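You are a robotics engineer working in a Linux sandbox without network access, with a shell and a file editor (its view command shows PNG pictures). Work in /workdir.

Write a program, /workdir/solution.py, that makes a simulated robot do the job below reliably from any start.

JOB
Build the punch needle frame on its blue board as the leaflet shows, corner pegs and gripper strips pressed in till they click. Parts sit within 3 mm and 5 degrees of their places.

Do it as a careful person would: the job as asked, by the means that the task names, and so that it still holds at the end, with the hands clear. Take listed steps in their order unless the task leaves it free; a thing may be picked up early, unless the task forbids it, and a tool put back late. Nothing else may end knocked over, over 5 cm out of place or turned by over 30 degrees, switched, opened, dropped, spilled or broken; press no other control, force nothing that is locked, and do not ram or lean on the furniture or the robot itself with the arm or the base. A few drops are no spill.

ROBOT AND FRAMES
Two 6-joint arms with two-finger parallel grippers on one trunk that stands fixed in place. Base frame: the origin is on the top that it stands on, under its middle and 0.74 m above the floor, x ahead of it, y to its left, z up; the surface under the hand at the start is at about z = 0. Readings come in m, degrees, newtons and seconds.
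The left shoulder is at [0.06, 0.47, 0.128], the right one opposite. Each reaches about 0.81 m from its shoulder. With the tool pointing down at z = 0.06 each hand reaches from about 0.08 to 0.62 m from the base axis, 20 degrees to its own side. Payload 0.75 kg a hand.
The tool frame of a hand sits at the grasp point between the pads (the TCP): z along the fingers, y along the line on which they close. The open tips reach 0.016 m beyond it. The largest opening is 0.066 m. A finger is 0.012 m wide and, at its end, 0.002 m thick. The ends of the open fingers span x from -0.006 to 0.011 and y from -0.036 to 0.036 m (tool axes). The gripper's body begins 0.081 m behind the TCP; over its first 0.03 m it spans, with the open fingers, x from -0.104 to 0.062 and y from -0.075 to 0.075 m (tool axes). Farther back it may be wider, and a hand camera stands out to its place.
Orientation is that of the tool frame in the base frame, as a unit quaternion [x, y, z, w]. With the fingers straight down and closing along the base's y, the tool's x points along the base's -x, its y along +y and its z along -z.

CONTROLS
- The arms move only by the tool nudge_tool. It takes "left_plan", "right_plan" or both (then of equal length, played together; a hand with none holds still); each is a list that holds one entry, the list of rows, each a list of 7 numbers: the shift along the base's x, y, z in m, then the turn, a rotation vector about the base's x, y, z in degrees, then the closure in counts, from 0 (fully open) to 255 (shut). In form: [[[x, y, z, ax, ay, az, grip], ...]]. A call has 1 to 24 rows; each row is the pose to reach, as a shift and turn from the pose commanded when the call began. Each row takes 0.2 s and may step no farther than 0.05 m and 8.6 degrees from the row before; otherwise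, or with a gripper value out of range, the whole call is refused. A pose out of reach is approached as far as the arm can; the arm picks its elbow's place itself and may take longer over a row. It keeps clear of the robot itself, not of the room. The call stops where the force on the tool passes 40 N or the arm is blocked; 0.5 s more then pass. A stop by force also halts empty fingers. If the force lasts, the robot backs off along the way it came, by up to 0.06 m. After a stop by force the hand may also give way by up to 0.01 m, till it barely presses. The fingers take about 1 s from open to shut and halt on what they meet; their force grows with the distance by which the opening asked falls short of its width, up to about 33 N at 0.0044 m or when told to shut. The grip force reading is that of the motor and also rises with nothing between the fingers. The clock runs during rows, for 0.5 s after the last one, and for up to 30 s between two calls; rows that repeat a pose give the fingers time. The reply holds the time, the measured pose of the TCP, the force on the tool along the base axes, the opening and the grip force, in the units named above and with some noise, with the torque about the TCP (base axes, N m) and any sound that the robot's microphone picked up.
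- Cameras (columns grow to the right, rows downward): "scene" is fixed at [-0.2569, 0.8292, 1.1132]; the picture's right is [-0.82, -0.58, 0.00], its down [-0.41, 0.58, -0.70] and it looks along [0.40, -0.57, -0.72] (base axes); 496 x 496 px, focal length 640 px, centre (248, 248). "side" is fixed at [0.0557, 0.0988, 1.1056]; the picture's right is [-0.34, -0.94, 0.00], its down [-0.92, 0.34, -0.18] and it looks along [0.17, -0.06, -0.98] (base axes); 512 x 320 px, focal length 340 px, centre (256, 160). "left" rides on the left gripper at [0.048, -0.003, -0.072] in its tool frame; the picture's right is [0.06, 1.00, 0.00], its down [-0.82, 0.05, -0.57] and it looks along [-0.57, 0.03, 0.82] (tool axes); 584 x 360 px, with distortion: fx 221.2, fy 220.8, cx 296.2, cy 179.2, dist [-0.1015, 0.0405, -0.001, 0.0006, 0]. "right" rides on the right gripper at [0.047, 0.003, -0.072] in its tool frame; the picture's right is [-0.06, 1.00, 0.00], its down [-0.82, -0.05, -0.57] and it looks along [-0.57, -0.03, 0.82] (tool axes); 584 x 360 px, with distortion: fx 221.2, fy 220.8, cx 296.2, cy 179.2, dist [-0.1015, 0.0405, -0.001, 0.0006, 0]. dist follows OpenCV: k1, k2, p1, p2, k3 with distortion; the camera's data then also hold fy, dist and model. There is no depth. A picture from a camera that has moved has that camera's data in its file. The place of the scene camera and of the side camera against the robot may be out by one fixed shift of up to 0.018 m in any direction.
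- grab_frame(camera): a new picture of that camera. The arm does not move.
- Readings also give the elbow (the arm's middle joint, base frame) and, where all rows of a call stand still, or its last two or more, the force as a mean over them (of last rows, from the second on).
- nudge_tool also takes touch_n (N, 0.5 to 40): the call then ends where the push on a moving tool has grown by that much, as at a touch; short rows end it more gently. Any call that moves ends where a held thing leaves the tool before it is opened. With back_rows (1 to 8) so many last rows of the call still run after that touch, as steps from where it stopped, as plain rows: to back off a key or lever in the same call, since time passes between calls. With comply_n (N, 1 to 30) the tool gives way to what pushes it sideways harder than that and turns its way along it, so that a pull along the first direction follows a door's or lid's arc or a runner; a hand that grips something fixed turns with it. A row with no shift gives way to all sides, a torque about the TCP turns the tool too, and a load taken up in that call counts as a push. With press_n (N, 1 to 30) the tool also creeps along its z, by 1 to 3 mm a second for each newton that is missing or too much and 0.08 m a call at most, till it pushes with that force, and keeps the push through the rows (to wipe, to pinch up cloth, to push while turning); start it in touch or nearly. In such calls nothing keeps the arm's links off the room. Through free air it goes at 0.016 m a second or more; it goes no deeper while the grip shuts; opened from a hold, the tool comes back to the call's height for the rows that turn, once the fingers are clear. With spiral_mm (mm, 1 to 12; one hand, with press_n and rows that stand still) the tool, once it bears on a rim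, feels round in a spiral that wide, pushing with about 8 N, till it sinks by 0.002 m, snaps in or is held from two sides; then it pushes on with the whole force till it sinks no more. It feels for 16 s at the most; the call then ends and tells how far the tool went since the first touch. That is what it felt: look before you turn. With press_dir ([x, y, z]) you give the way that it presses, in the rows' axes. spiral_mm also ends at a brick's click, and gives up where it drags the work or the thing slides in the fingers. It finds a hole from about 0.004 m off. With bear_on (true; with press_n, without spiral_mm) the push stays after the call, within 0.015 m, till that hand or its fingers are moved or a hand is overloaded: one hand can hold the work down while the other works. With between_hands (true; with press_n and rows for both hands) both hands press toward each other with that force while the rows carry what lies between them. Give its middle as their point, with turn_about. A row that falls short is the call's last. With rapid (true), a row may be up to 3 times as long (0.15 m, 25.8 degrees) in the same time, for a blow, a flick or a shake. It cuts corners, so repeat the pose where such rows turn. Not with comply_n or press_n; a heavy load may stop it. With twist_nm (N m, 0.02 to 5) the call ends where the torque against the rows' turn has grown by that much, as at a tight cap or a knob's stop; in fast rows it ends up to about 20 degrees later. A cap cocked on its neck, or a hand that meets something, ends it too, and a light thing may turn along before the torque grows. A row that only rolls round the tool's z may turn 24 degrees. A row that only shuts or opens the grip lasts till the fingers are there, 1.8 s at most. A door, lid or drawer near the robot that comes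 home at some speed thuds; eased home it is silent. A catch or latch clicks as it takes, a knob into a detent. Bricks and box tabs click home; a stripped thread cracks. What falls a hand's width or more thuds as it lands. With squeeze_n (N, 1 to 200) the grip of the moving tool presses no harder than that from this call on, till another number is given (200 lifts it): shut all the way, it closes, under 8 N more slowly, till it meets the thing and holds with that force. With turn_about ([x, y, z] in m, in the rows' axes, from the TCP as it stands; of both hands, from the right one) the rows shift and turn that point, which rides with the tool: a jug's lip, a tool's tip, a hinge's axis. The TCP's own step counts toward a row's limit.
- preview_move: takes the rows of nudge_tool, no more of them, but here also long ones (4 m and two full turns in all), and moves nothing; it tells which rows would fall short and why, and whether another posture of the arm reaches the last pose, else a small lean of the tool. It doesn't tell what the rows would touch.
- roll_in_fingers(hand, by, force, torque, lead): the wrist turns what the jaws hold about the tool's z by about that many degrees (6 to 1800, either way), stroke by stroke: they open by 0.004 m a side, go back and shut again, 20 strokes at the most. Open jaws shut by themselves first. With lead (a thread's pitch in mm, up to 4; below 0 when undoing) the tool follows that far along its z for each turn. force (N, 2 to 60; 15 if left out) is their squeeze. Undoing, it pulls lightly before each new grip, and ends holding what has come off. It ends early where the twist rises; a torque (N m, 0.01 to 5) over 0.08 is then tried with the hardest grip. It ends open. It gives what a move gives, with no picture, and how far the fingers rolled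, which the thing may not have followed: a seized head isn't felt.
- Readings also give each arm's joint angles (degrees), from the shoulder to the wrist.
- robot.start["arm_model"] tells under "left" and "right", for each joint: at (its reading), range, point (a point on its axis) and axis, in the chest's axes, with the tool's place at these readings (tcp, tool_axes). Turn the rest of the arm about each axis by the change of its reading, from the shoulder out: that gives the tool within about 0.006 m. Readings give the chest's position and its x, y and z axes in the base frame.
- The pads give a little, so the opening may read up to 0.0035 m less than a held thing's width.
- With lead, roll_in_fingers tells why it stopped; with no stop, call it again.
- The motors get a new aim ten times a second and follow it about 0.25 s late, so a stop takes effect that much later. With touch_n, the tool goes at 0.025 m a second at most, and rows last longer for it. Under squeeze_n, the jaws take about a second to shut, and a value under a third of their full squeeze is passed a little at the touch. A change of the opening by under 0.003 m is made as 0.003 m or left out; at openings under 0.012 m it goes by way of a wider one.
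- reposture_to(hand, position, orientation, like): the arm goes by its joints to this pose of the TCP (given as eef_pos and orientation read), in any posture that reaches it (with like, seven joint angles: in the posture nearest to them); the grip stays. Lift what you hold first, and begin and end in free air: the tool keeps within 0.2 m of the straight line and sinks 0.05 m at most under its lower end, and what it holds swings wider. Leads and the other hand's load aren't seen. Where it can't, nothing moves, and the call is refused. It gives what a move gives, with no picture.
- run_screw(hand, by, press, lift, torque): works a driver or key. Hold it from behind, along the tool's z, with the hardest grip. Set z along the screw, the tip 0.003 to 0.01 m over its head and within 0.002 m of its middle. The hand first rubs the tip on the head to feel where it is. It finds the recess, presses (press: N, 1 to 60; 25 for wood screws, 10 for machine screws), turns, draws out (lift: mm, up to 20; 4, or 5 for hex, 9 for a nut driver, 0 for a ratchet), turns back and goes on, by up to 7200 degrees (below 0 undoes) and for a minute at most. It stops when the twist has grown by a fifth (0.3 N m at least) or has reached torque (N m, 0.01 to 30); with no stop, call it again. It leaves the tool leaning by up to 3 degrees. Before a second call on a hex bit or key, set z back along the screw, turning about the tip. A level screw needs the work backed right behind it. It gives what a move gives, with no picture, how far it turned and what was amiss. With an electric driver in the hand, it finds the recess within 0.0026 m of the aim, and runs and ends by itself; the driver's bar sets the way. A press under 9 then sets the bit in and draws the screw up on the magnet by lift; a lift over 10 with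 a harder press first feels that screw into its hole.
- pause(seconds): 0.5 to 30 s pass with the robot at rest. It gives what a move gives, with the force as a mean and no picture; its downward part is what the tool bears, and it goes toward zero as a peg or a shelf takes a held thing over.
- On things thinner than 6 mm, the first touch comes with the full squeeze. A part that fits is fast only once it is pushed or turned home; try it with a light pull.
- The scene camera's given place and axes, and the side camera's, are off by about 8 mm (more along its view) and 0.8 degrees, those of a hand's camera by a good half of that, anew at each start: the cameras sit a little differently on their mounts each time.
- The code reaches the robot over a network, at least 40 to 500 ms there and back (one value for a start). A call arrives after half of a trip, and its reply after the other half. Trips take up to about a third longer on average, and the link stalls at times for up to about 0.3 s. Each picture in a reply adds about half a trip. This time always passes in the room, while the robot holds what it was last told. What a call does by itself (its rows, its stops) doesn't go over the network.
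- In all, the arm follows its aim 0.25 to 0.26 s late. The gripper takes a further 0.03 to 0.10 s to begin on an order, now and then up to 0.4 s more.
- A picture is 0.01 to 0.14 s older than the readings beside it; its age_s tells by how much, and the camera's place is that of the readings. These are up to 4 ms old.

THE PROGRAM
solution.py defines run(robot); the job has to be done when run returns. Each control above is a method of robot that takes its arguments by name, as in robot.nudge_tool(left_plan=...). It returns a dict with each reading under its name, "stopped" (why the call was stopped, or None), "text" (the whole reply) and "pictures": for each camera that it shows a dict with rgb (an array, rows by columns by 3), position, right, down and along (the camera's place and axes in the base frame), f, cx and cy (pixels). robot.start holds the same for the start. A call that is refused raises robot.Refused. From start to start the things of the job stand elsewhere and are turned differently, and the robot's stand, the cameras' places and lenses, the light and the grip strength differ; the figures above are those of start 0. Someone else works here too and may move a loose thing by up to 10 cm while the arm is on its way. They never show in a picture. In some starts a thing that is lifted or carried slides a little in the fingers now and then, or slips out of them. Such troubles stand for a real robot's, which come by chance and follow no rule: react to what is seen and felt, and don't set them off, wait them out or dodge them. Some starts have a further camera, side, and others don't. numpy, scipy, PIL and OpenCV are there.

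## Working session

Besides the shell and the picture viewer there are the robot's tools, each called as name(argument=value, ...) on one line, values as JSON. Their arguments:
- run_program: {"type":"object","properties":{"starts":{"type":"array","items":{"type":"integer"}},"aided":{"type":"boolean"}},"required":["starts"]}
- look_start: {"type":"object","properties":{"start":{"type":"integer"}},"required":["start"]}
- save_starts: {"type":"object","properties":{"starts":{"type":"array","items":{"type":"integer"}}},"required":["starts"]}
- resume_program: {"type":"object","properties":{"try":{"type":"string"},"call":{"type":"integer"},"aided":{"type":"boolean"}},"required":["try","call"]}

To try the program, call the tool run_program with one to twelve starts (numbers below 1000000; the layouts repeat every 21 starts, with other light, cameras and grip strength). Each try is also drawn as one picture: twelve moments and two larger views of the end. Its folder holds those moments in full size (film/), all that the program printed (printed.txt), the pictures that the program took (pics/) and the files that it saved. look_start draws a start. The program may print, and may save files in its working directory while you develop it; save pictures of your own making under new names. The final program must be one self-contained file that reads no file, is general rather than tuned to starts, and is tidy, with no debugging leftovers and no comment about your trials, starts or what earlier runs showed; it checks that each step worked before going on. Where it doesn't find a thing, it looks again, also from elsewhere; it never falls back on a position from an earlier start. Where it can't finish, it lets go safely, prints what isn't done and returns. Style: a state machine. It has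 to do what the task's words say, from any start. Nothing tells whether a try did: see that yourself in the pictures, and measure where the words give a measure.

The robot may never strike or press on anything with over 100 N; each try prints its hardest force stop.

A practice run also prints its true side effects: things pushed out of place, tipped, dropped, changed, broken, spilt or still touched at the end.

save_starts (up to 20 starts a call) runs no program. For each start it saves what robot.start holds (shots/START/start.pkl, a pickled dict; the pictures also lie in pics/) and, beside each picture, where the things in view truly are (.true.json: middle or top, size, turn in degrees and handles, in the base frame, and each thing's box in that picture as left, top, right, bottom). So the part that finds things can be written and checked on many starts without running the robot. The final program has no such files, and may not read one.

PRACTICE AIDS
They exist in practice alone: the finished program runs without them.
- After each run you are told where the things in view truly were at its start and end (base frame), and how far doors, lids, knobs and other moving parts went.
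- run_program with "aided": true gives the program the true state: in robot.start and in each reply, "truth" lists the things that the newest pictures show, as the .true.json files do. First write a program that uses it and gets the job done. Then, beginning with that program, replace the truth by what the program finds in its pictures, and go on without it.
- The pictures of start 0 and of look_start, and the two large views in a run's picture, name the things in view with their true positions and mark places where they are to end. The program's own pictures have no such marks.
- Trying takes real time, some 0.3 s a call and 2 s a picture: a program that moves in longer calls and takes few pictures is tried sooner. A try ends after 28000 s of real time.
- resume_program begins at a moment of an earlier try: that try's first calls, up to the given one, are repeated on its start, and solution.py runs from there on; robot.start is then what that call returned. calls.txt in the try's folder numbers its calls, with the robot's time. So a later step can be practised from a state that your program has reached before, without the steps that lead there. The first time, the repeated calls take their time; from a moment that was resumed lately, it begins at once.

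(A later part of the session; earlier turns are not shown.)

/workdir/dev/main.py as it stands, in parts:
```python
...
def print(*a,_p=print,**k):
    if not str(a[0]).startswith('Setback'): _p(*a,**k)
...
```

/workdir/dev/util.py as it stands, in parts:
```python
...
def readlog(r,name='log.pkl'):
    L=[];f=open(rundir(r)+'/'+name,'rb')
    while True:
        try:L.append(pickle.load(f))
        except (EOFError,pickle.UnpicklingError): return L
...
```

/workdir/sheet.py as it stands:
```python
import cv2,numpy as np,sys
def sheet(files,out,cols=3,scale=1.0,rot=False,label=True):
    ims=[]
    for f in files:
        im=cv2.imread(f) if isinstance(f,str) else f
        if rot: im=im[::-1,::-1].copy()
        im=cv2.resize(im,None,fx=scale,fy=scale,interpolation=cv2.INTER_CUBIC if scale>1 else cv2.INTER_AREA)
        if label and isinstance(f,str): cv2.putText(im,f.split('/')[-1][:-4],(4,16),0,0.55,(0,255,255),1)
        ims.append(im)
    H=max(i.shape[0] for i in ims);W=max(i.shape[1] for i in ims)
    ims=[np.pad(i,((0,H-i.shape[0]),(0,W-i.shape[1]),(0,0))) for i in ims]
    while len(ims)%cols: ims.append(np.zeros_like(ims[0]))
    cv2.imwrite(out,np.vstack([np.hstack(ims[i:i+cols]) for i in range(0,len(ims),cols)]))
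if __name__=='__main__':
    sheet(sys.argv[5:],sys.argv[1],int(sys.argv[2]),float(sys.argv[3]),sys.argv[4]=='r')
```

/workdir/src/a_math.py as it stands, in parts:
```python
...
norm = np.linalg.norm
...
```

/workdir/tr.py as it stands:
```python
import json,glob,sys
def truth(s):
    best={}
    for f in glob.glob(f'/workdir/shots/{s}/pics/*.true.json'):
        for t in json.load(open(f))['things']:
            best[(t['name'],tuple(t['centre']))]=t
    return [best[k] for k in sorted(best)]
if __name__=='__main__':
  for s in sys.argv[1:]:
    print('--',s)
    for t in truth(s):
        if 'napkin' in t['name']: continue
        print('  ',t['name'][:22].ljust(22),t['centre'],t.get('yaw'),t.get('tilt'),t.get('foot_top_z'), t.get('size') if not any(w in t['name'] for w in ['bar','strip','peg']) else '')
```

```bash
cd /workdir; cat src/c_arm.py src/j_tactics.py dev/log.py dev/main.py
```

```text
# ------------------------------------------------------------------ arms

FULL_OPENING = 0.066
JOINT_LOW = np.array([-170, -85, 18, -110, 14, -168]) * DEG
JOINT_HIGH = np.array([170, 78, 155, 110, 122, 168]) * DEG
LINK_WEIGHTS = (7.8, 4.9, 3.9, 5.9)
SHOULDER = np.eye(6)[1]
PLAY, PLAY_PER_NM = np.array([0.18, 0.42, 0.37, 0.13, 0.22, 0.2]) * DEG, 0.094 * DEG * SHOULDER
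SAG_PER_NM = np.array([0, 0.195, 0.11, 1.3, 0.9, 0]) * DEG
STIFFNESS = np.array([80, 250, 290, 45, 60, 25])


class Setback(Exception):
    """A step went otherwise than planned."""


def joint_margin(q):
    """How far a posture is from the nearest joint limit."""
    return np.minimum(q - JOINT_LOW, JOINT_HIGH - q).min()


class Chain:
    """Waist, shoulder, elbow and a ball wrist; all angles are zero with the arm straight up."""

    def __init__(self, model, chest):
        point = np.array(model["point"]) + chest
        self.shoulder = point[1]
        self.upper = norm(point[3] - point[1])
        self.fore = norm(point[5] - point[3])
        self.hand = norm(model["tcp"] + chest - point[5])

    def forward(self, q):
        """The tool's pose, and a point on and the direction of each joint's axis."""
        R, p = np.eye(3), self.shoulder
        points, axes = [], []
        for angle, axis, length in zip(q, (Z, Y, Y, Z, Y, Z), (0, self.upper, self.fore, 0, 0, self.hand)):
            points.append(p)
            axes.append(R @ axis)
            R = R @ turn(axis * angle)
            p = p + R[:, 2] * length
        return pose(p, R), np.array(points), np.array(axes)

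    def inverse(self, T):
        w = T[:3, 3] - self.hand * T[:3, 2] - self.shoulder
        a, b = self.upper, self.fore
        elbow = np.arccos(np.clip((w @ w - a * a - b * b) / (2 * a * b), -1, 1))
        waist = np.arctan2(w[1], w[0])
        lift = np.arctan2(norm(w[:2]), w[2]) - np.arctan2(b * np.sin(elbow), a + b * np.cos(elbow))
        R = (turn(Z * waist) @ turn(Y * (lift + elbow))).T @ T[:3, :3]
        return np.array([waist, lift, elbow, np.arctan2(R[1, 2], R[0, 2]),
                         np.arccos(np.clip(R[2, 2], -1, 1)), np.arctan2(R[2, 1], -R[2, 0])])

    def gravity(self, q):
        T, p, axes = self.forward(q)
        centres = np.array([(p[1] + p[2]) / 2, (p[2] + p[3]) / 2, p[4], (p[4] + T[:3, 3]) / 2])
        torque = np.zeros(6)
        for joint, first in ((1, 0), (2, 1), (3, 3), (4, 3)):
            lever = np.dot(LINK_WEIGHTS[first:], centres[first:] - p[joint])
            torque[joint] = lever[0] * axes[joint, 1] - lever[1] * axes[joint, 0]
        return torque


class Arm:
    """Moves one arm in the terms of its own readings, making up for the friction in its joints."""

    def __init__(self, robot, name):
        self.robot, self.name = robot, name
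        start = robot.start
        self.chain = Chain(start["arm_model"][name], np.array(start["chest position"]))
        self.grip, self.clicked = 0, False
        self.read(start)
        self.command, self.way, self.extra_play = self.q, np.zeros(6), np.zeros(6)

    def read(self, reply):
        self.reply = reply
        self.clicked |= any(sound in (reply.get("heard") or "") for sound in ("snap", "click"))
        R = Rotation.from_quat(reply[self.name + "_orientation"]).as_matrix()
        self.T = pose(reply[self.name + "_eef_pos"], R)
        self.q = self.chain.inverse(self.T)
        self.width = reply[self.name + "_grip_width"]
        self.force = np.array(reply.get(self.name + "_mean force", reply[self.name + "_ft_force"]))

    def play(self, q):
        """By how much each joint's command must lead before the joint moves."""
        return PLAY + self.extra_play + PLAY_PER_NM * abs(self.chain.gravity(q))

    def steps_to(self, commands):
        """The shifts and turns from the present command to others, with the arm's sag made up for."""
        origin, *aims = (self.chain.forward(q - SAG_PER_NM * self.chain.gravity(q))[0] for q in (self.command, *commands))
        return [step_between(origin, aim) for aim in aims]

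    def send(self, steps, **options):
        """Plays shifts and turns from the present command; false if the arm was stopped or fell short."""
        rows = [[*map(float, s[:3]), *map(float, s[3:] / DEG), int(self.grip)] for s in steps]
        try:
            self.read(self.robot.nudge_tool(**{self.name + "_plan": [rows]}, **options))
        except self.robot.Refused as refusal:
            raise Setback(f"a move of the {self.name} arm was refused") from refusal
        if self.reply["stopped"] or "out of reach" in self.reply["text"]:
            self.command, self.way = self.q + SHOULDER * self.play(self.q), SHOULDER
            return False
        return True

    def rest(self, seconds=0.5):
        self.read(self.robot.pause(seconds=seconds))

    def follow(self, postures):
        """Runs through the postures. Each joint's command leads by its play, which is learnt where it turns back."""
        before = last = self.q
        commands, way, command = [], self.way, self.command
        for q in postures:
            moving = abs(q - last) > 0.03 * DEG
            way = np.where(moving, np.sign(q - last), way)
            command = np.where(moving, q + way * self.play(q), command)
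            last = np.where(moving, q, last)
            commands.append(command)
        if not self.send(self.steps_to(commands + commands[-1:])):
            return False
        went = np.clip(way * (self.q - before) / DEG, 0, 1)
        turned_back = (way * self.way < 0) & (abs(last - before) > 0.8 * DEG) & (abs(last - before).max() < 20 * DEG)
        learnt = 0.1 * turned_back * np.clip(way * (last - self.q), -PLAY, PLAY)
        self.extra_play = np.clip(self.extra_play + learnt, -PLAY / 2, PLAY)
        play = self.play(self.q)
        lead = (1 - went) * np.clip(command - self.q, -2 * play, 2 * play) + went * way * play
        self.command, self.way = self.q + lead, way
        return True

    def lead_to(self, command, way):
        """Moves the command, whether the arm can follow it or not."""
        steps = self.steps_to(np.linspace(self.command, command, 5)[1:])
        self.command, self.way = command, way
        return self.send(steps)

    def lean(self, angle):
        """Lowers the shoulder's command alone."""
        return self.lead_to(self.command + angle * SHOULDER, np.where(SHOULDER, 1, self.way))

    def between(self, a, b, stride=0.03):
        """Postures from a to b with all joints turning evenly, a row's step apart at most."""
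        poses = [self.chain.forward(q)[0] for q in np.linspace(a, b, 7)]
        steps = np.array([step_between(A, B) for A, B in zip(poses, poses[1:])])
        count = int(6 * max(norm(steps[:, :3], axis=1).max() / stride, norm(steps[:, 3:], axis=1).max() / (5.5 * DEG))) + 1
        return list(np.linspace(a, b, count + 1)[1:])

    def line(self, start, goal, stride):
        """Postures along a short straight way between two poses."""
        step = step_between(start, goal)
        count = int(max(norm(step[:3]) / stride, norm(step[3:]) / (4 * DEG))) + 1
        return [self.chain.inverse(nudged(start, step * (i + 1) / count)) for i in range(count)]

    def run(self, postures):
        """Runs through any number of postures; false if the arm was stopped or fell short."""
        for part in np.array_split(postures, len(postures) // 22 + 1):
            if not self.follow(part) or abs(self.q - part[-1]).max() > 4 * DEG:
                return False
        return True

    def set_opening(self, width):
        self.grip = round(255 * (1 - np.clip(width / FULL_OPENING, 0, 1)))
        self.send([np.zeros(6)] * 2)

# ------------------------------------------------------------------ tactics

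BUILDER, FEEDER = HANDS
DETOUR = 5.0


def cheapest(options):
    """The option, a move or a tuple that begins with one, that costs least."""
    return min(options, key=lambda option: (option[0] if isinstance(option, tuple) else option).cost)


def plus(move, cost):
    return replace(move, cost=move.cost + cost)


class Tactics:
    """Finds each part's way to its slot: straight there, by way of the other hand, or by way of a better place."""

    def __init__(self, world, planner, frame):
        self.world, self.planner, self.frame = world, planner, frame

    def free_slots(self, part):
        """The slots of the present step that this part could go into now."""
        return [slot for slot in self.frame.step() if slot.kind == part.kind and not slot.part
                and all(blocker is part for blocker in self.frame.blockers(slot))]

    def seats(self, part):
        return [goal for slot in self.free_slots(part) for goal in self.frame.goals(slot)]

    def resting_places(self, part, hand, up):
        """Poses on free ground, with the face `up` up, where the hand that needs the part next reaches it."""
        next_hand = BUILDER if part.kind != "peg" and up[2, 2] > 0.5 else FEEDER
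        goals = []
        for cost, x, y, yaw in self.planner.spots(part, {hand, next_hand}, self.frame.site):
            for T in (resting(self.world, part.kind, x, y, yaw + flip) for flip in (0, np.pi)):
                if part.kind == "peg":
                    tip = carry(T, MARKS["peg"][0])
                    goals += [(cost + 10, pose(tip, turn(-T[:3, 1] * 50 * DEG)) @ pose(-tip) @ T)]
                    cost += min(10, cheapest(Move(self.planner.awkwardness(FEEDER, T @ g.tool)) for g in shank_grasps()).cost)
                else:
                    T = shifted(T, Z * (abs(up[:3, 2] @ part.shape.high) - part.shape.high[2])) @ inverse(up)
                goals.append((cost, T))
        return goals

    def shifting(self, part, hands=HANDS):
        """The best way to take a part in order to set it down elsewhere."""
        up = np.eye(4) if part.kind == "peg" else side_up(part.T)
        moves = [self.planner.best_pick([hand], part, any_grasps(part), self.resting_places(part, hand, up))
                 for hand in hands if self.planner.best_pick([hand], part, any_grasps(part))]
        return plus(cheapest(moves + [Move()]), DETOUR * (1 + part.moves))

    def fetching(self, part, hands=HANDS):
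        """The best way to take a part, whether it is wanted now or only in the way."""
        planner, seats, feeder = self.planner, self.seats(part), [hand for hand in hands if hand == FEEDER]
        if not seats:
            direct = Move()
        elif part.kind != "peg":
            up = side_up(part.T)
            if up[2, 2] > 0.5:
                direct = planner.best_pick(hands, part, beam_grasps(part, up), seats)
            else:
                direct = planner.best_pick(hands, part, beam_grasps(part, up, at_end=True))
        elif part.T[2, 2] > 0.9:
            direct = planner.best_pick(hands, part, upright_peg_grasps(), seats)
        else:
            direct = planner.best_pick(feeder, part, shank_grasps() if part.T[2, 2] > -0.9 else [])
        return direct if direct.cost < DETOUR else cheapest([direct, self.shifting(part, hands)])

    def next_pick(self):
        """A part that is wanted; else one that blocks a slot; else a neighbour that leaves the fingers no room."""
        step, loose = self.frame.step(), self.world.loose_parts()
        wanted = [part for part in loose if part.kind == step[0].kind]
        groups = [[part for part in wanted if self.free_slots(part)], min(map(self.frame.blockers, step), key=len)]
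        crowded = [part.T for part in wanted + groups[1]] + [self.frame.seat(slot) for slot in step]
        nearness = lambda part: part.shape.distance(carry(inverse(part.T), np.array(crowded)[:, :3, 3])).min()
        groups += [[part] for part in sorted(loose, key=nearness) if part.kind != step[0].kind and nearness(part) < 0.05]
        for group in groups:
            move, part = cheapest([(self.fetching(part), part) for part in group] + [(Move(), None)])
            if move:
                return move, part
        return Move(), None

    def fitting(self, part):
        """The best slot for a held part, if the hand has it from above."""
        held = Grasp(inverse(part.T), part.width)
        slots = self.free_slots(part) if part.T[2, 2] < -0.8 else []
        return cheapest([(self.planner.best_place(part.holder, part, held, self.frame.goals(slot)), slot) for slot in slots] + [(Move(), None)])

    def handing(self, part):
        """The best way for the other hand to take a held part from above, or at least a quarter turn nearer to it."""
        taker, seats = other_hand(part.holder), self.seats(part)
        if part.T[2, 2] < -0.8 or not seats:
            return Move()
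        if part.kind == "peg":
            grasps = [g for g in upright_peg_grasps() if self.planner.best_place(taker, part, g, seats, DETOUR)]
        else:
            grasps = beam_grasps(part, np.eye(4) if part.T[2, 2] < 0.7 else pose(R=turn(X * np.pi / 2)))
        return self.planner.best_meeting(part, grasps)

    def setting_down(self, part):
        up = np.eye(4) if part.kind == "peg" else side_up(pose(R=DOWN) @ part.T)
        goals = [(cost + 500 * height, shifted(T, Z * height))
                 for cost, T in self.resting_places(part, part.holder, up) for height in (0, 0.004, 0.008, 0.016)]
        return plus(self.planner.best_place(part.holder, part, Grasp(inverse(part.T), part.width), goals), DETOUR * (1 + part.moves))

# ---- dev only
import pickle, time, os, sys, io
np.set_printoptions(suppress=True,precision=2,linewidth=200)
class LogRobot:
    def __init__(s, robot):
        s.r=robot; s.start=robot.start; s.Refused=robot.Refused; s.n=0; s.f=open('log.pkl','wb'); s.put('start',{},robot.start)
    def put(s,name,kw,r):
        r=dict(r)
        if r.get('pictures'): r['pictures']={k:{a:b for a,b in p.items() if a!='rgb'} for k,p in r['pictures'].items()}
        pickle.dump((s.n,name,kw,r),s.f); s.f.flush()
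    def __getattr__(s,name):
        def f(**kw):
            s.n+=1
            r=getattr(s.r,name)(**kw); s.put(name,kw,r)
            for p in (r.get('pictures') or {}).values(): p['n']=s.n
            if 'out of reach' in r.get('text',''): note('  !',r['text'][r['text'].find('out of reach')+44:][:90].split('\n')[0])
            if r.get('stopped') or r.get('heard'): note('  !',name,r.get('heard',''),(r.get('stopped') or '')[:90])
            return r
        return f
ROBOT_LOG=[None]
def note(*a):
    with open('notes.txt','a') as f: print(ROBOT_LOG[0].n if ROBOT_LOG[0] else '',*a,file=f)
def _by_name(n): return globals()[n]
class Dumper(pickle.Pickler):
    def persistent_id(s,o):
        if isinstance(o,type) and globals().get(o.__name__) is o and o.__module__==Dumper.__module__: return o.__name__
        if isinstance(o,LogRobot): return 'ROBOT'
        if isinstance(o,Palette): return 'PALETTE'
        if isinstance(o,Picture): return 'NONE'
class Loader(pickle.Unpickler):
    def persistent_load(s,n): return ROBOT_LOG[0] if n=='ROBOT' else s.palette if n=='PALETTE' else None if n=='NONE' else globals()[n]
def snapshot(job,tag=''):
    os.makedirs('snap',exist_ok=True)
    with open(f'snap/{ROBOT_LOG[0].n}.pkl','wb') as f: Dumper(f).dump((job,job.palette.felts))
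def load_snapshot(path):
    L=Loader(open(path,'rb'));L.palette=Palette();job,L.palette.felts=L.load();return job
_observe=World.observe
def _logged(s,pic):
    _observe(s,pic)
    if ROBOT_LOG[0] and not hasattr(pic,'logged'):
        pic.logged=1
        note('  look',pic.hand[0],' '.join(f"{s.bodies.index(b)}{'h' if b.holder else ''}:{m.quality:.2f}" for b,m in pic.matches.items()))
        with open('looks.pkl','ab') as f: pickle.dump((ROBOT_LOG[0].n,pic.hand,[(s.bodies.index(b),m.pixels.astype('f4'),m.agrees,m.quality) for b,m in pic.matches.items()],[None if b.T is None else s.locate(b)[0] for b in s.bodies],pic.camera),f)
World.observe=_logged
def begin(robot):
    robot=ROBOT_LOG[0]=LogRobot(robot)
    if robot.start['t']>0:
        path=open('/workdir/resume.txt').read().strip();job=load_snapshot(path);robot.n=int(os.path.basename(path)[:-4])
        note('resumed',path,[norm(h.arm.T[:3,3]-robot.start[h.name+'_eef_pos']).round(4) for h in job.hands.values()] if 'left_eef_pos' in robot.start else '')
        return job
    return Job(robot)
def rel(T): return np.r_[T[:3,3]*1e3,turn_of(T[:3,:3])/DEG].round(1)
JOB=[None]
def _d(a):
    j=JOB[0]
    if isinstance(a,Body): return f'p{j.world.bodies.index(a)}'
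    if isinstance(a,Slot): return f's{j.frame.slots.index(a)}'
    if isinstance(a,Move): return f'[{a.hand} c{a.cost:.1f} o{(a.opening or 0)*1e3:.0f} g{rel(a.grasp.tool@pose(FINGER_TIP))[:3] if a.grasp else ""} at{a.goal[:3,3].round(3) if a.goal is not None else ""}]'
    return str(a)
def _state(name):
    f=getattr(Job,name)
    def g(s,*a):
        if name=='choose':
            snapshot(s)
            if s.frame.site is not None:
                s.frame.review();note('  frame',' '.join(f'{i}:{(s.frame.misfit(x,x.part)*1e3).round(1)}{"C"*x.clicked}' for i,x in enumerate(s.frame.slots) if x.part and (x is s.__dict__.get('_last') or i==1)),*[f'gaps {(s.frame.notch_gaps(x,s.frame.bar_pose(x))*1e3).round(1).tolist()} skew {s.frame.skew(x)/DEG:.1f}' for x in s.frame.shorts if x.part and x is s.__dict__.get('_last')])
        else:
            note(name.upper(),*map(_d,a),f't={s.hands["left"].arm.reply["t"]:.0f}');s._last=next((x for x in a if isinstance(x,Slot)),None)
        try: return f(s,*a)
        except Setback as e: note('SETBACK',e);raise
    g.__name__=name;setattr(Job,name,g)
for _n in 'survey choose check search examine pick hand_over set_down fit gauge adjust nudge press recover inspect finish'.split(): _state(_n)
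def _wrap(cls,name,after):
    f=getattr(cls,name)
    def g(s,*a,**k):
        n=ROBOT_LOG[0].n;r=f(s,*a,**k);note('   ',name,after(s,r,*a),f'({ROBOT_LOG[0].n-n})');return r
    setattr(cls,name,g)
_wrap(Hand,'settle',lambda s,r,*a:f'{r*1e3:.2f}')
_wrap(Hand,'take',lambda s,r,p,m:f'w{s.arm.width*1e3:.1f} {rel(p.T@m.grasp.tool)}')
def _sunk(s,r,aim,marks,*a): return f'{((carry(s.T,marks)-carry(aim,marks))*1e3).round(1).tolist()} F{s.arm.force.round(0)}'
_wrap(Hand,'lower',_sunk)
_wrap(Job,'insert',lambda s,r,*a:f'{r}')
_lead=Arm.lead_to;LEADS=[]
def _l(s,c,w):
    T=s.T;r=_lead(s,c,w);LEADS.append(f"{(s.T[2,3]-T[2,3])*1e3:.1f}/{s.force[2]:.0f}/{norm(s.force[:2]):.0f}");return r
Arm.lead_to=_l
_pt=Hand.push_till_click
def _p(s,a,b):
    LEADS.clear();T=s.T;r=_pt(s,a,b);note('    push',s.arm.clicked,' '.join(LEADS),'drift',((s.T-T)[:2,3]*1e3).round(1));return r
Hand.push_till_click=_p
_wrap(Picture,'ribbing',lambda s,r,*a:f'{r*1e3:.1f}')
_ff=find_parts
def find_parts(world,pictures):
    t=time.process_time();_ff(world,pictures);note('   find_parts lost',[i for i,b in enumerate(world.bodies) if b.T is None],f'{time.process_time()-t:.0f}s')
_rv=Job.finish
def _fin(s):
    note('  final',' '.join(f'{i}:{(s.frame.misfit(x,x.part)*1e3).round(1)}' for i,x in enumerate(s.frame.slots) if x.part and x.part.T is not None and not x.part.holder and all(h.part for h in x.hosts)));_rv(s)
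Job.finish=_fin
def print(*a,_p=print,**k):
    if not str(a[0]).startswith('Setback'): _p(*a,**k)
def run(robot):
    global MOST_SETBACKS;MOST_SETBACKS=12
    job=JOB[0]=begin(robot)
    try: job.run(job.choose)
    except Exception:
        import traceback;note(traceback.format_exc());raise
    note('END cpu',round(time.process_time()),'setbacks',job.setbacks)
```

```bash
cd /workdir; cat src/f_find.py; cat dev/t22.py dev/t23.py dev/rp.py dev/t21.py; ls runs | tail -20
```

```text
# ------------------------------------------------------------------ finding things


class TopView:
    """Pictures laid onto a map of the bench, the steepest and nearest view counting most."""

    LOW, CELL, CELLS = np.array([-0.1, -0.76]), 0.002, (350, 740)

    def __init__(self, pictures):
        self.pictures = pictures
        self.points = np.zeros((*self.CELLS, 3), np.float32)
        self.points[..., :2] = self.LOW + self.CELL * np.moveaxis(np.indices(self.CELLS), 0, 2)

    def layers(self, heights, sources):
        """The maps of some images of each picture, taken at these heights, and where anything was seen."""
        self.points[..., 2] = heights
        sums, total = 0, np.zeros(self.CELLS, np.float32)
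        for picture in self.pictures:
            local = carry(inverse(picture.camera).astype(np.float32), self.points)
            squared = (local ** 2).sum(2)
            pixels = picture.project(local)
            shown = (lookup(picture.room, pixels) > 2) & (local[..., 2] ** 2 > 0.2 * squared) & (local[..., 2] > 0)
            weight = (shown * (squared < 0.33) * (picture.camera[2, 3] / squared / 3) ** 6).astype(np.float32)
            sums = sums + weight * np.array([lookup(image, pixels) for image in sources(picture)])
            total += weight
        return sums / np.maximum(total, 1e-9) / 255, total > 1e-4

    def kernel(self, boxes, yaw, rim):
        """Weights that sum to one inside the boxes (x0, x1, half width) and to minus one in a rim round them."""
        reach = int((max(np.hypot(max(-a, b), w) for a, b, w in boxes) + 1.5 * rim) / self.CELL) + 1
        u, v = np.tensordot(turn(-Z * yaw)[:2, :2], (np.indices((2 * reach + 1,) * 2) - reach) * self.CELL, 1)
        gap = np.min([np.maximum(np.maximum(a - u, u - b), abs(v) - w) for a, b, w in boxes], axis=0)
        inside, round_it = gap < 0, (gap > rim / 3) & (gap < rim)
        return (inside / inside.sum() - round_it / round_it.sum()).astype(np.float32)

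    def peaks(self, scores, yaws, count, apart):
        """The best places as (score, x, y, yaw), given a map of scores for each yaw."""
        best, best_yaw = np.full(self.CELLS, -1, np.float32), np.zeros(self.CELLS)
        for yaw in yaws:
            score = scores(yaw)
            best_yaw[score > best] = yaw
            best = np.maximum(best, score)
        i, j = np.nonzero(best >= cv2.dilate(best, np.ones((2 * int(apart / self.CELL) + 1,) * 2)))
        order = np.argsort(-best[i, j])[:count]
        return [(best[a, b], *self.points[a, b, :2].astype(float), best_yaw[a, b]) for a, b in zip(i[order], j[order])]

    def slide(self, layer, boxes, yaw, rim):
        return cv2.filter2D(layer.astype(np.float32), -1, self.kernel(boxes, yaw, rim), borderType=cv2.BORDER_REPLICATE)

    def shift(self, layer, by):
        move = np.float32([[1, 0, -by[1] / self.CELL], [0, 1, -by[0] / self.CELL]])
        return cv2.warpAffine(layer, move, layer.shape[::-1])


def ground(world, points, solids=()):
    """The height of the table, the board or the given flat-lying bodies under each point."""
    heights = BOARD_TOP * (abs(carry(inverse(world.board.T), points)[..., :2]) < BOARD_HALF).all(-1)
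    for body in solids:
        local = carry(inverse(body.T), points)[..., :2]
        for box in body.shape.boxes:
            top = carry(body.T, (box[:3] + box[3:]) / 2)[2] + (box[5] - box[2]) / 2
            heights = np.maximum(heights, top * ((local > box[:2]) & (local < box[3:5])).all(-1))
    return heights


def resting(world, kind, x, y, yaw, solids=()):
    """The pose in which a part comes to rest there: a peg on its side, the others right way up."""
    shape, way = SHAPES[kind], turn(Z * yaw) @ X
    if kind == "peg":
        floor = ground(world, np.array([x, y, 0]) + way * HEAD_LENGTH / 2, solids)
        return flat(x, y, floor + HEAD_RADIUS, yaw) @ pose(R=turn(Y * np.pi / 2))
    along = np.linspace(-1, 1, 40) * shape.high[0]
    floor = ground(world, np.array([x, y, 0]) + np.outer(along, way), solids)
    slopes = (floor[None, 20:] - floor[:20, None]) / (along[None, 20:] - along[:20, None])
    middles = floor[:20, None] - slopes * along[:20, None]
    best = np.unravel_index(middles.argmax(), middles.shape)
    return flat(x, y, middles[best] + shape.high[2], yaw) @ pose(R=turn(-Y * np.arctan(slopes[best])))


def find_board(world, pictures):
    top = TopView(pictures)
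    (felt, wood), seen = top.layers(BOARD_TOP, lambda p: p.chances[[FELT, WOOD]])
    outline = [(-FELT_HALF[0], FELT_HALF[0], FELT_HALF[1])]
    score, x, y, yaw = top.peaks(lambda a: top.slide(np.where(seen, felt, 0.4), outline, a, 0.05), np.arange(-24, 25, 3) * DEG, 1, 0.01)[0]
    if score < 0.3:
        return False

    def rack_likeness(T):
        near = (abs(carry(inverse(T), top.points) - RACK_CENTRE)[..., :2] < RACK_HALF[:2] + (-0.02, 0.015)).all(-1)
        return wood[near].mean()

    T = max((flat(x, y, 0, yaw), flat(x, y, 0, yaw + np.pi)), key=lambda T: rack_likeness(T) + 0.15 * T[0, 0])
    world.put(world.board, T, six((0.015, 0.02, 0), (0, 0, 0.03)))
    return True


def lock_on_board(world, pictures):
    """Starts from each of the clearest pictures of one camera in turn, and keeps the fit that most edges agree with."""

    def support(picture):
        match = world.match(picture, world.board)
        return match.count * match.quality ** 3 if match else 0

    ranked = sorted(pictures, key=support, reverse=True)
    before, outcomes = world.save(), []
    for first in range(3):
        world.restore(before)
        for picture in ranked[first:] + ranked[:first]:
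            world.observe(picture)
        outcomes.append((sum(map(support, pictures)), world.save()))
    world.restore(max(outcomes, key=lambda outcome: outcome[0])[1])


def hole_likeness(picture):
    """Dark spots in light wood."""
    bright = picture.tone.sum(2)
    around = cv2.morphologyEx(bright, cv2.MORPH_CLOSE, cv2.getStructuringElement(cv2.MORPH_ELLIPSE, (15, 15)))
    wooden = cv2.morphologyEx(picture.chances[WOOD], cv2.MORPH_CLOSE, np.ones((13, 13)))
    return np.clip((1 - bright / around - 0.15) * 3, 0, 1) * wooden


def peg_guesses(world, top, solids):
    (brown,), _ = top.layers(ground(world, top.points, solids) + 0.008, lambda p: [p.chances[BROWN]])
    outline = [(0, HEAD_LENGTH, HEAD_RADIUS), (-SHANK_LENGTH, 0, SHANK_RADIUS)]
    places = [[world.board.T @ pose(RACK_CENTRE + ((i - 1.5) * RACK_PITCH, 0, RACK_HALF[2]))] for i in range(4)]
    for bar, end in itertools.product(solids, (SHORT_NOTCH, -SHORT_NOTCH)):
        if bar.kind == "short bar" and bar.placed:
            places.append([bar.T @ pose((end, 0, BAR_HEIGHT / 2 + proud)) for proud in (0, 0.005, 0.01, 0.015)])
    for score, x, y, yaw in top.peaks(lambda a: top.slide(brown, outline, a, 0.007), np.arange(0, 360, 15) * DEG, 10, 0.008):
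        if score > 0.2:
            lying = resting(world, "peg", x, y, yaw, solids)
            head = carry(lying, Z * HEAD_LENGTH / 2)
            places.append([pose(head, turn(Z * a * DEG)) @ pose(-head) @ lying for a in (0, 45, -45, 90, -90, 135, -135, 180)]
                          + [pose(head + Z * (HEAD_LENGTH - HEAD_RADIUS), DOWN)])
    return places


def guesses(world, pictures, kind):
    """Likely places of parts of one kind, each as a list of poses to choose from."""
    top, shape = TopView(pictures), SHAPES[kind]
    solids = [b for b in world.bodies if b.T is not None and not b.holder and b.kind in ("board", "long bar", "short bar")]
    if kind == "peg":
        return peg_guesses(world, top, solids)
    heights = ground(world, top.points) + 0.013 if "bar" in kind else ground(world, top.points, solids) + 0.008
    outline = [(shape.low[0], shape.high[0], shape.high[1])]
    (colour, holes), seen = top.layers(heights, lambda p: [p.chances[shape.stuff], hole_likeness(p) if kind == "long bar" else p.room * 0])
    if kind == "long bar":
        rack = (abs(carry(inverse(world.board.T), top.points) - RACK_CENTRE)[..., :2] < RACK_HALF[:2] + 0.008).all(-1)
        colour = np.where(seen & ~rack & world.on_felt(top.points, 0.004), colour, 0.1)
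        holes = cv2.dilate(np.where(rack, 0, holes).astype(np.float32), np.ones((5, 5)))

    def scores(yaw):
        score = top.slide(colour, outline, yaw, 0.012)
        if kind == "long bar":
            half = turn(Z * yaw)[:2, 0] * LONG_NOTCH
            score += 0.6 * np.minimum(top.shift(holes, half), top.shift(holes, -half))
        return score

    def poses(x, y, yaw):
        low, high = resting(world, kind, x, y, yaw), resting(world, kind, x, y, yaw, solids)
        levels = [low] if np.allclose(low, high) else [low, high] if "bar" in kind else [high, shifted(high, -Z * GROOVE_DEPTH), low]
        return [T @ pose(R=turn(X * roll * DEG)) for roll in ((0, 90, -90, 180) if "bar" in kind else (0,)) for T in levels]

    return [poses(*place) for score, *place in top.peaks(scores, np.arange(0, 180, 3) * DEG, 6, 0.012) if score > 0.2]


def put_to_test(world, pictures, part, T):
    """Fits a guess to the pictures that show it best; gives how well it fits, and the better pose."""
    screens = world.screens(part)

    def worth(picture):
        local = carry(inverse(picture.camera) @ T, part.shape.corners * 0.8)
        return (picture.room_at(local) > 3).mean() ** 2 / norm(local.mean(0)) ** 2

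    cover = np.diag((six(0.002, (0.08, 0.08, 0.25)) if part.kind == "peg" else six((0.004, 0.004, 0.002), (0.04, 0.04, 0.04))) ** 2)
    qualities = []
    for picture in sorted(pictures, key=worth, reverse=True)[:4]:
        outline = Outline(picture, picture.camera, part.shape, T, screens)
        if outline.count >= 10 and len(qualities) < 3:
            match = outline.fit(cover, world.rng)
            qualities.append(match.quality)
            if match.quality > 0.5:
                T, cover = nudged(T, match.step), np.linalg.inv(np.linalg.inv(cover) + match.information) + np.diag(six(0.0007, 0.005) ** 2)
            elif len(qualities) == 2 and max(qualities) < 0.5:
                break
    return (np.mean(sorted(qualities)[-2:]) if qualities else 0), T


def find_parts(world, pictures):
    """Looks in the pictures for the parts whose places aren't known."""
    for kind in KIT:
        lost = [part for part in world.parts if part.kind == kind and part.T is None]
        found = []
        former = [[part.last_pose] for part in lost if part.last_pose is not None]
        for poses in guesses(world, pictures, kind) + former if lost and pictures else []:
            tests = []
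            for T in poses:
                quality, T = put_to_test(world, pictures, lost[0], T)
                tests.append((quality - 0.04 * bool(tests), T))
                if quality > SURE:
                    break
            found.append(max(tests, key=lambda test: test[0]))
        for quality, T in sorted(found, key=lambda test: -test[0]):
            core = carry(T, np.linspace(0.6 * SHAPES[kind].low, 0.6 * SHAPES[kind].high, 5) * (Z if kind == "peg" else X))
            taken = any(other.shape.distance(carry(inverse(world.locate(other)[0]), core)).mean() < 0.002
                        for other in world.parts if other.kind == kind and other.T is not None)
            if lost and quality > GOOD and not taken:
                part = lost.pop()
                world.put(part, T, six(0.0015, 0.12 if kind == "peg" else 0.025))
                part.pins_known = False
from util import *
S=lib('a')
from scipy.spatial.transform import Rotation as R
def cp(f):
    u,_,v=np.linalg.svd(np.array([f["right"],f["down"],f["along"]]).T);return S.pose(f["position"],u@v)
for d in sorted(x for p in sys.argv[1:] for x in glob.glob(f'/workdir/runs/{p}*')):
    M={'left':[],'right':[]};last=None
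    for n,name,kw,x in readlog(d):
        if 'left_eef_pos' in x: last=x
        if name in('start','grab_frame'):
            for h,p in x['pictures'].items():
                if h in M:
                    T=S.pose(last[h+'_eef_pos'],R.from_quat(last[h+'_orientation']).as_matrix());M[h].append(S.inverse(T)@cp(p))
    for h in M:
        D=np.array([S.step_between(S.inverse(M[h][0]),S.inverse(m))*[1e3,1e3,1e3,57.3,57.3,57.3] for m in M[h][1:]])
        print(d[-3:],h,len(D),'median',np.median(D,0).round(2),'sd',D.std(0).round(2))
from util import *
S=lib('a')
from scipy.spatial.transform import Rotation as R
def cp(f):
    u,_,v=np.linalg.svd(np.array([f["right"],f["down"],f["along"]]).T);return S.pose(f["position"],u@v)
M=[];last=None;h='left'
for n,name,kw,x in readlog(sys.argv[1]):
    if 'left_eef_pos' in x: last=x
    if name in('start','grab_frame') and h in x['pictures']:
        p=x['pictures'][h]
        if n>1290 and not M[-1][0]>1290: print(list(x.keys()),p,last[h+'_eef_pos'],last[h+'_orientation'],x['text'][:300])
        T=S.pose(last[h+'_eef_pos'],R.from_quat(last[h+'_orientation']).as_matrix());M.append((n,T,cp(p),last[h+'_joint angles'] if h+'_joint angles' in last else None))
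m=np.median([(S.inverse(T)@C)[:3,3] for n,T,C,q in M],0);print(m)
for n,T,C,q in M:
    if int(sys.argv[2])<=n<=int(sys.argv[3]) or n==0: print(n,(T[:3,3]*1e3).round(1),'d base',((C[:3,3]-S.carry(T,m))*1e3).round(2),q)
"""replay of looks from a snapshot"""
from util import *
def picture(S,job,fr,last):
    n,h,p=fr;hand=job.hands[h]
    for x in job.hands.values():
        x.arm.read(last);job.world.follow_arm(x.name,x.arm.q)
    q=hand.arm.chain.inverse(S.camera_pose(p)@S.inverse(job.world.stated_mount[h]))
    pic=S.Picture(p,h,q,hand.arm.width);job.palette.classify(pic);return pic
def looks(run,n0,n1,S=None,job=None):
    if job is None: S,job=snap(f'{run}:{n0}')
    for n,h,p,last in frames(run):
        if n0<n<=n1: yield S,job,n,picture(S,job,(n,h,p),last)
from rp import *
run,n0,n1,b=sys.argv[1],int(sys.argv[2]),int(sys.argv[3]),int(sys.argv[4])
S,job=snap(f'{run}:{n0}')
m0=S.World.match
def m(s,p,body):
    r=m0(s,p,body)
    if body is s.bodies[b] and r:
        C,T,H=s.relation(p,body);cov=H@s.P@H.T
        print('    q%.2f e%.2f f%.2f n%d'%(r.quality,r.edges,r.fill,r.count),'step',(r.step*[1e3,1e3,1e3,57,57,57]).round(1),'sd',(np.sqrt(np.diag(cov))*[1e3,1e3,1e3,57,57,57]).round(1))
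    return r
S.World.match=m
for S,job,n,p in looks(run,n0,n1,S,job):
    print(n);S._observe(job.world,p)
029_start30
030_start30
031_start30
032_start30
033_start105
033_start106
033_start108
033_start110
034_start105
034_start108
034_start110
034_start112
035_start127
035_start128
035_start130
035_start131
035_start132
035_start134
035_start139
035_start142
```

```bash
cd /workdir/dev; export OMP_NUM_THREADS=1; python3 t23.py ../runs/035_start134 1280 1420 | cut -c1-900; cat util.py
```

```text
['stopped', 'text', 'taken', 'truth', 'pictures'] {'position': array([ 0.184, -0.07 ,  0.163]), 'right': array([-0.366,  0.929, -0.044]), 'down': array([0.759, 0.326, 0.563]), 'along': array([ 0.538,  0.173, -0.825]), 'f': 221.2, 'cx': 296.2, 'cy': 179.2, 'fy': 220.8, 'dist': array([-0.102,  0.041, -0.001,  0.001,  0.   ]), 'model': 'radial', 'age_s': 0.04} [0.2293, -0.0547, 0.0909] [-0.157, 0.987, -0.022, -0.002] taken
[ 0.047 -0.003 -0.071]
0 [325.  141.4 250.3] d base [-0.57 -0.82  0.08] [51.1, 13.5, 0.0, 68.1, 0.1, 99.1, 51.0]
1282 [226.6 -50.4  35.6] d base [-0.32 -0.8   0.  ] [72.1, 44.4, 0.0, 58.2, 0.5, 77.0, 89.9]
1294 [229.3 -54.7  90.9] d base [-0.46 -0.95  0.38] [71.9, 41.5, 0.0, 52.8, 0.7, 83.1, 89.8]
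1298 [228.7 229.2  90.2] d base [-0.12 -0.57 -0.12] [54.9, -6.9, 0.0, 125.4, 0.1, 59.3, -120.5]
1301 [349.7 228.5  90.4] d base [ 0.01 -0.37 -0.13] [39.3, 7.7, 0.0, 107.5, 0.9, 63.0, -136.5]
1304 [300.6 229.3  84.9] d base [ 0.1  -0.06  0.04] [45.4, 1.0, 0.0, 117.4, -0.8, 58.3, -129.9]
1307 [298.4 230.5  65.3] d base [-0.12 -0.2  -0.36] [44.8, 2.3, 0.0, 120.1, 0.6, 53.8, -130.9]
1314 [301.4 227.2  58.6] d base [ 0.03 -0.32 -0.09] [44.9, 4.2, 0.0, 119.1, 0.6, 53.7, -131.3]
1322 [302.9 225.  107. ] d base [-0.37 -0.42  0.17] [44.9, -0.4, 0.0, 114.4, 0.7, 62.0, -131.2]
1327 [290.  204.2 105.1] d base [-0.24 -1.21 -0.09] [57.7, 18.2, 0.0, 94.1, -15.1, 92.2, 153.2]
1330 [286.5 226.5 100.2] d base [-0.4  -1.17 -0.37] [46.5, -0.5, 0.0, 115.9, 1.2, 63.2, 50.2]
1334 [285.6 226.2  62.9] d base [-0.61 -0.72  0.03] [46.6, 3.0, 0.0, 119.7, 1.2, 56.1, 50.1]
1346 [287.  226.2  88. ] d base [-0.48 -1.02  0.14] [46.3, 0.6, 0.0, 117.2, 1.3, 60.8, 49.3]
1349 [354.8 231.4  84.6] d base [-0.6  -0.82  0.03] [38.6, 8.8, 0.0, 107.1, 0.8, 62.8, 42.5]
1352 [232.8 231.9  86.6] d base [-0.37 -0.97  0.06] [53.4, -5.8, 0.0, 125.0, 1.0, 59.9, 57.4]
1355 [280.9 229.4  77.4] d base [-0.36 -0.73 -0.02] [46.9, 1.0, 0.0, 119.0, 1.0, 59.4, 50.6]
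1358 [282.1 229.3  60.3] d base [-0.44 -0.85  0.34] [46.8, 2.6, 0.0, 120.7, 1.0, 55.6, 50.7]
1366 [281.6 229.9  52.6] d base [-0.59 -0.75 -0.25] [46.6, 4.0, 0.0, 120.8, 1.5, 55.3, 50.0]
1374 [283.5 228.2  98.5] d base [-0.77 -1.19  0.11] [46.7, -0.3, 0.0, 116.0, 1.1, 64.1, 50.7]
1377 [289.8 204.2 108.2] d base [-0.15 -1.23 -0.16] [57.6, 18.2, 0.0, 93.6, -15.0, 93.0, 153.3]
1380 [282.8 228.4  97.3] d base [-0.72 -1.15 -0.22] [47.0, 0.7, 0.0, 115.1, 0.6, 65.6, 50.9]
1384 [282.9 228.3  64.4] d base [-0.66 -1.13 -0.26] [46.9, 3.6, 0.0, 118.5, 0.9, 58.9, 50.7]
1394 [284.6 227.9  88.6] d base [-0.52 -0.75  0.22] [46.5, 1.4, 0.0, 116.1, 1.1, 63.3, 50.9]
1398 [227.9 228.6  86.4] d base [-0.08 -0.29  0.15] [54.9, -6.4, 0.0, 125.6, 0.4, 58.9, -121.0]
1401 [347.2 230.   85.9] d base [-0.01 -0.26 -0.02] [39.5, 7.5, 0.0, 108.7, 0.8, 61.9, -136.2]
1404 [297.7 226.4  76.1] d base [-0.29 -0.29 -0.24] [45.2, 3.2, 0.0, 116.5, 1.0, 59.4, -130.7]
1407 [299.2 230.4  55.8] d base [ 0.   -0.44 -0.05] [45.9, 5.0, 0.0, 118.7, -1.8, 55.3, -129.0]
1413 [301.5 229.   52.6] d base [-0.19 -0.4   0.14] [46.1, 5.8, 0.0, 118.3, -2.4, 55.0, -128.5]
import sys,pickle,cv2,numpy as np,glob,os
sys.path.insert(0,'/workdir')
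from sheet import sheet
from tr import truth
np.set_printoptions(suppress=True,precision=3,linewidth=200)
def rundir(r): return r if os.path.isdir(r) else glob.glob('/workdir/runs/'+r+'*')[0]
def readlog(r,name='log.pkl'):
    L=[];f=open(rundir(r)+'/'+name,'rb')
    while True:
        try:L.append(pickle.load(f))
        except (EOFError,pickle.UnpicklingError): return L
def frames(r):
    """(n, hand, picture dict, last reading)"""
    d=rundir(r);last=None;out=[];F=iter(sorted((f for f in glob.glob(d+'/pics/*.png') if not os.path.basename(f).startswith('000_')),key=lambda f:int(os.path.basename(f).split('_')[0])))
    for n,name,kw,rep in readlog(r):
        if 'left_eef_pos' in rep:last=rep
        if name in('grab_frame','start'):
            for h,p in rep['pictures'].items():
                f=next(F) if n else f'{d}/pics/000_{h}.png'
                if h in('left','right'): out.append((n,h,dict(p,n=n,rgb=cv2.imread(f)[:,:,::-1].copy()),last))
    return out
def lib(*mods):
    import types
    m=types.ModuleType('sol');sys.modules['sol']=m
    for f in sorted(glob.glob('/workdir/src/*.py')):
        if not mods or os.path.basename(f)[0] in mods: exec(compile(open(f).read(),f,'exec'),m.__dict__)
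    return m
def snap(path):
    """library + dev log helpers, and the job of a snapshot (no robot)"""
    S=lib();exec(compile(open('/workdir/dev/log.py').read(),'log.py','exec'),S.__dict__)
    r,n=path.split(':');return S,S.load_snapshot(f'{rundir(r)}/snap/{n}.pkl')
def plot(panels,path='/workdir/v/a.png',w=1400,h=190):
    """panels: list of (title,[series])"""
    col=[(200,80,0),(0,110,255),(0,160,0),(0,0,200),(160,0,160),(90,90,90)];ims=[]
    for t,ss in panels:
        im=np.full((h,w,3),255,np.uint8);lo=min(np.min(s) for s in ss);hi=max(np.max(s) for s in ss)+1e-9;n=max(len(s) for s in ss)
        Y=lambda v:int(h-8-(v-lo)/(hi-lo)*(h-16));X=lambda i:int(45+i*(w-55)/max(n-1,1))
        st=10**np.floor(np.log10((hi-lo)/2));st*=2 if (hi-lo)/st>10 else 1
        for v in np.arange(np.ceil(lo/st)*st,hi,st): cv2.line(im,(45,Y(v)),(w,Y(v)),(225,)*3);cv2.putText(im,'%g'%round(v,4),(0,Y(v)+4),0,.4,(0,0,0))
        for i in range(0,n,10 if n<300 else 50): cv2.line(im,(X(i),0),(X(i),h),(235,)*3);cv2.putText(im,str(i),(X(i),h-1),0,.3,(0,0,0))
        for s,c in zip(ss,col):
            P=np.array([(X(i),Y(v)) for i,v in enumerate(s)],np.int32);cv2.polylines(im,[P],False,c,1,cv2.LINE_AA)
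            for p in P: cv2.circle(im,tuple(p),1,c,-1)
        cv2.putText(im,t,(50,14),0,.5,(0,0,0));ims.append(im)
    cv2.imwrite(path,np.vstack(ims))
```

```bash
cd /workdir/dev; ls -t | head -50; cat ed.py tv.py s.py n.sh; cp -r ../src /tmp/src_bak6
```

```text
t23.py
t22.py
t21.py
s.py
main.py
p1.py
fin.py
tj.py
mv.py
log.py
t20.py
t19.py
t18.py
rp.py
t17.py
n.sh
q.py
t16.py
e6.py
t15.py
tv.py
ed.py
plansim.py
t14.py
t13.py
t12.py
e5.py
x.py
e3.py
t11.py
e4.py
t10.py
util.py
t9.py
t8.py
e2.py
lk.py
e1.py
q2.py
t6.py
t7.py
layouts.py
t5.py
t1.py
t4.py
t3.py
t2.py
e_survey.py
def sub(f,a,b):
    f='/workdir/src/'+[x for x in __import__('os').listdir('/workdir/src') if x[0]==f][0]
    s=open(f).read();assert s.count(a)==1,(f,s.count(a),a);open(f,'w').write(s.replace(a,b))
def span(f,a,b,new):
    f='/workdir/src/'+[x for x in __import__('os').listdir('/workdir/src') if x[0]==f][0]
    s=open(f).read();assert s.count(a)==1,(f,s.count(a),a);i=s.index(a);j=s.index(b,i+1) if b else len(s);open(f,'w').write(s[:i]+new+s[j:])
"""tv.py run n0 n1 word.. : truth vs estimates"""
from util import *
r,a,b=sys.argv[1],int(sys.argv[2]),int(sys.argv[3]);K={l[0]:l for l in readlog(r,'looks.pkl')}
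KI={'long frame bar':(1,2),'short frame bar':(3,4),'long gripper strip':(5,6),'short gripper strip':(7,8),'corner peg':(9,10,11,12)}
want=[int(x) for x in sys.argv[4:]]
for n,name,kw,x in readlog(r):
    if a<=n<=b and name=='grab_frame' and n in K:
        o=[]
        for t in x.get('truth',[]):
            if t['name'] in KI:
                c=lambda T:(T[:3,3]-(.0035*T[:3,2] if 'peg' in t['name'] else 0))
                C=[(np.linalg.norm(c(K[n][3][i])-t['centre']),i) for i in KI[t['name']] if K[n][3][i] is not None]
                if C and min(C)[1] in want:
                    i=min(C)[1];T=K[n][3][i];o.append((i,f"p{i} {(np.array(t['centre'])*1e3).astype(int)} y{t['yaw']:.0f} t{t['tilt']} est {(c(T)*1e3).round(1)} y{np.degrees(np.arctan2(T[1,0],T[0,0])):.1f} t{np.degrees(np.arccos(min(1,T[2,2]))):.1f}"))
        print(n,' | '.join(s for i,s in sorted(o)))
    elif a<=n<=b and '-f' in os.environ.get('F','') and 'left_ft_force' in x: print('   ',n,name,x['left_eef_pos'],x['left_ft_force'],x.get('stopped'))
"""s.py RUNPREFIX: one-line story of each try"""
import sys,glob,re
for d in sorted(x for p in sys.argv[1:] for x in glob.glob(f'/workdir/runs/{p}*')):
    o=[];st=int(d.split('start')[1])
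    for l in open(d+'/notes.txt'):
        w=l.split()
        if len(w)<2: continue
        n,k=w[0],w[1]
        if k in('PICK','SET_DOWN','HAND_OVER'): o.append({'PICK':f'|{n}:','SET_DOWN':'S','HAND_OVER':'H'}[k]+(w[2][1:]+w[3][1].upper() if k=='PICK' else ''))
        elif k=='FIT': o.append('F')
        elif k in('ADJUST','NUDGE','PRESS','CHECK','SEARCH'): o.append(k.lower()+w[2])
        elif k=='lower': o.append('v')
        elif k=='insert' and w[2]=='False': o.append('X')
        elif k=='INSPECT': o.append('I')
        elif k=='push': o.append('+' if w[2]=='True' else '-')
        elif k=='SETBACK': o.append(f'\n     <{n} '+' '.join(w[2:])[:70]+'>')
        elif k=='!' and 'passed its limit' in l: o.append('!'+re.search(r'at (\d+) N',l+' at 0 N').group(1))
        elif k=='!' and ('thud' in l or 'crack' in l): o.append('THUD')
        elif k=='END': o.append(f'END {n} cpu{w[3]}')
        elif k=='Traceback': o.append('CRASH')
        elif k=='find_parts' and '[]' not in l: o.append('lost'+l[l.index('['):l.index(']')+1].replace(' ',''))
    print(d.split('/')[-1],f'L{st%21}',' '.join(o).replace('v v','vv').replace('v v','vv'))
#!/bin/bash
# n.sh RUN [FROM TO [all]] : notes
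d=$(ls -d /workdir/runs/$1* | head -1)
awk -v a=${2:-0} -v e=${3:-99999} '$1+0>=a && $1+0<=e' $d/notes.txt | if [ "$4" = all ]; then cat; else grep -vE "  look|settle|frame $|frame 1:[^:]*$"; fi | sed 's/ t=[0-9]*//; s/  */ /g' | cut -c1-170
```

```bash
cd /workdir/dev; export OMP_NUM_THREADS=1; cat > t24.py <<'E'
from util import *
for d in sorted(glob.glob('/workdir/runs/035*')):
    L=readlog(d);D=[];E=[]
    for i in range(2,len(L)-2):
        if L[i][1]=='pause' and L[i-1][1]=='nudge_tool' and L[i+1][1]=='grab_frame':
            h=L[i+1][2]['camera'];D.append(np.linalg.norm(np.subtract(L[i][3][h+'_eef_pos'],L[i-1][3][h+'_eef_pos'])))
            x=L[i+2]
            if x[1]=='nudge_tool' and h+'_plan' in x[2] and not np.any(np.array(x[2][h+'_plan'])[0,:,:6]): E.append(np.linalg.norm(np.subtract(L[i][3][h+'_eef_pos'],x[3][h+'_eef_pos'])))
    print(d[-3:],len(D),np.percentile(D,[50,90,99,100])*1e3,len(E),np.percentile(E,[50,90,100])*1e3 if E else '')
E
python3 t24.py
```

```text
127 92 [0.245 0.458 1.055 1.122] 4 [0.514 0.976 1.082]
128 221 [0.436 0.831 1.612 6.113] 29 [0.806 1.603 4.527]
130 197 [0.361 0.636 2.002 4.02 ] 25 [0.678 1.776 2.328]
131 203 [0.424 0.816 1.542 1.995] 18 [0.976 1.941 3.473]
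132 379 [0.283 0.51  0.918 1.575] 28 [0.656 1.727 2.002]
134 306 [0.49  0.857 1.251 2.412] 35 [0.755 1.352 2.184]
139 187 [0.374 0.715 1.442 1.879] 25 [0.583 1.398 2.274]
142 346 [0.316 0.592 1.185 2.888] 24 [0.675 1.675 2.1  ]
```

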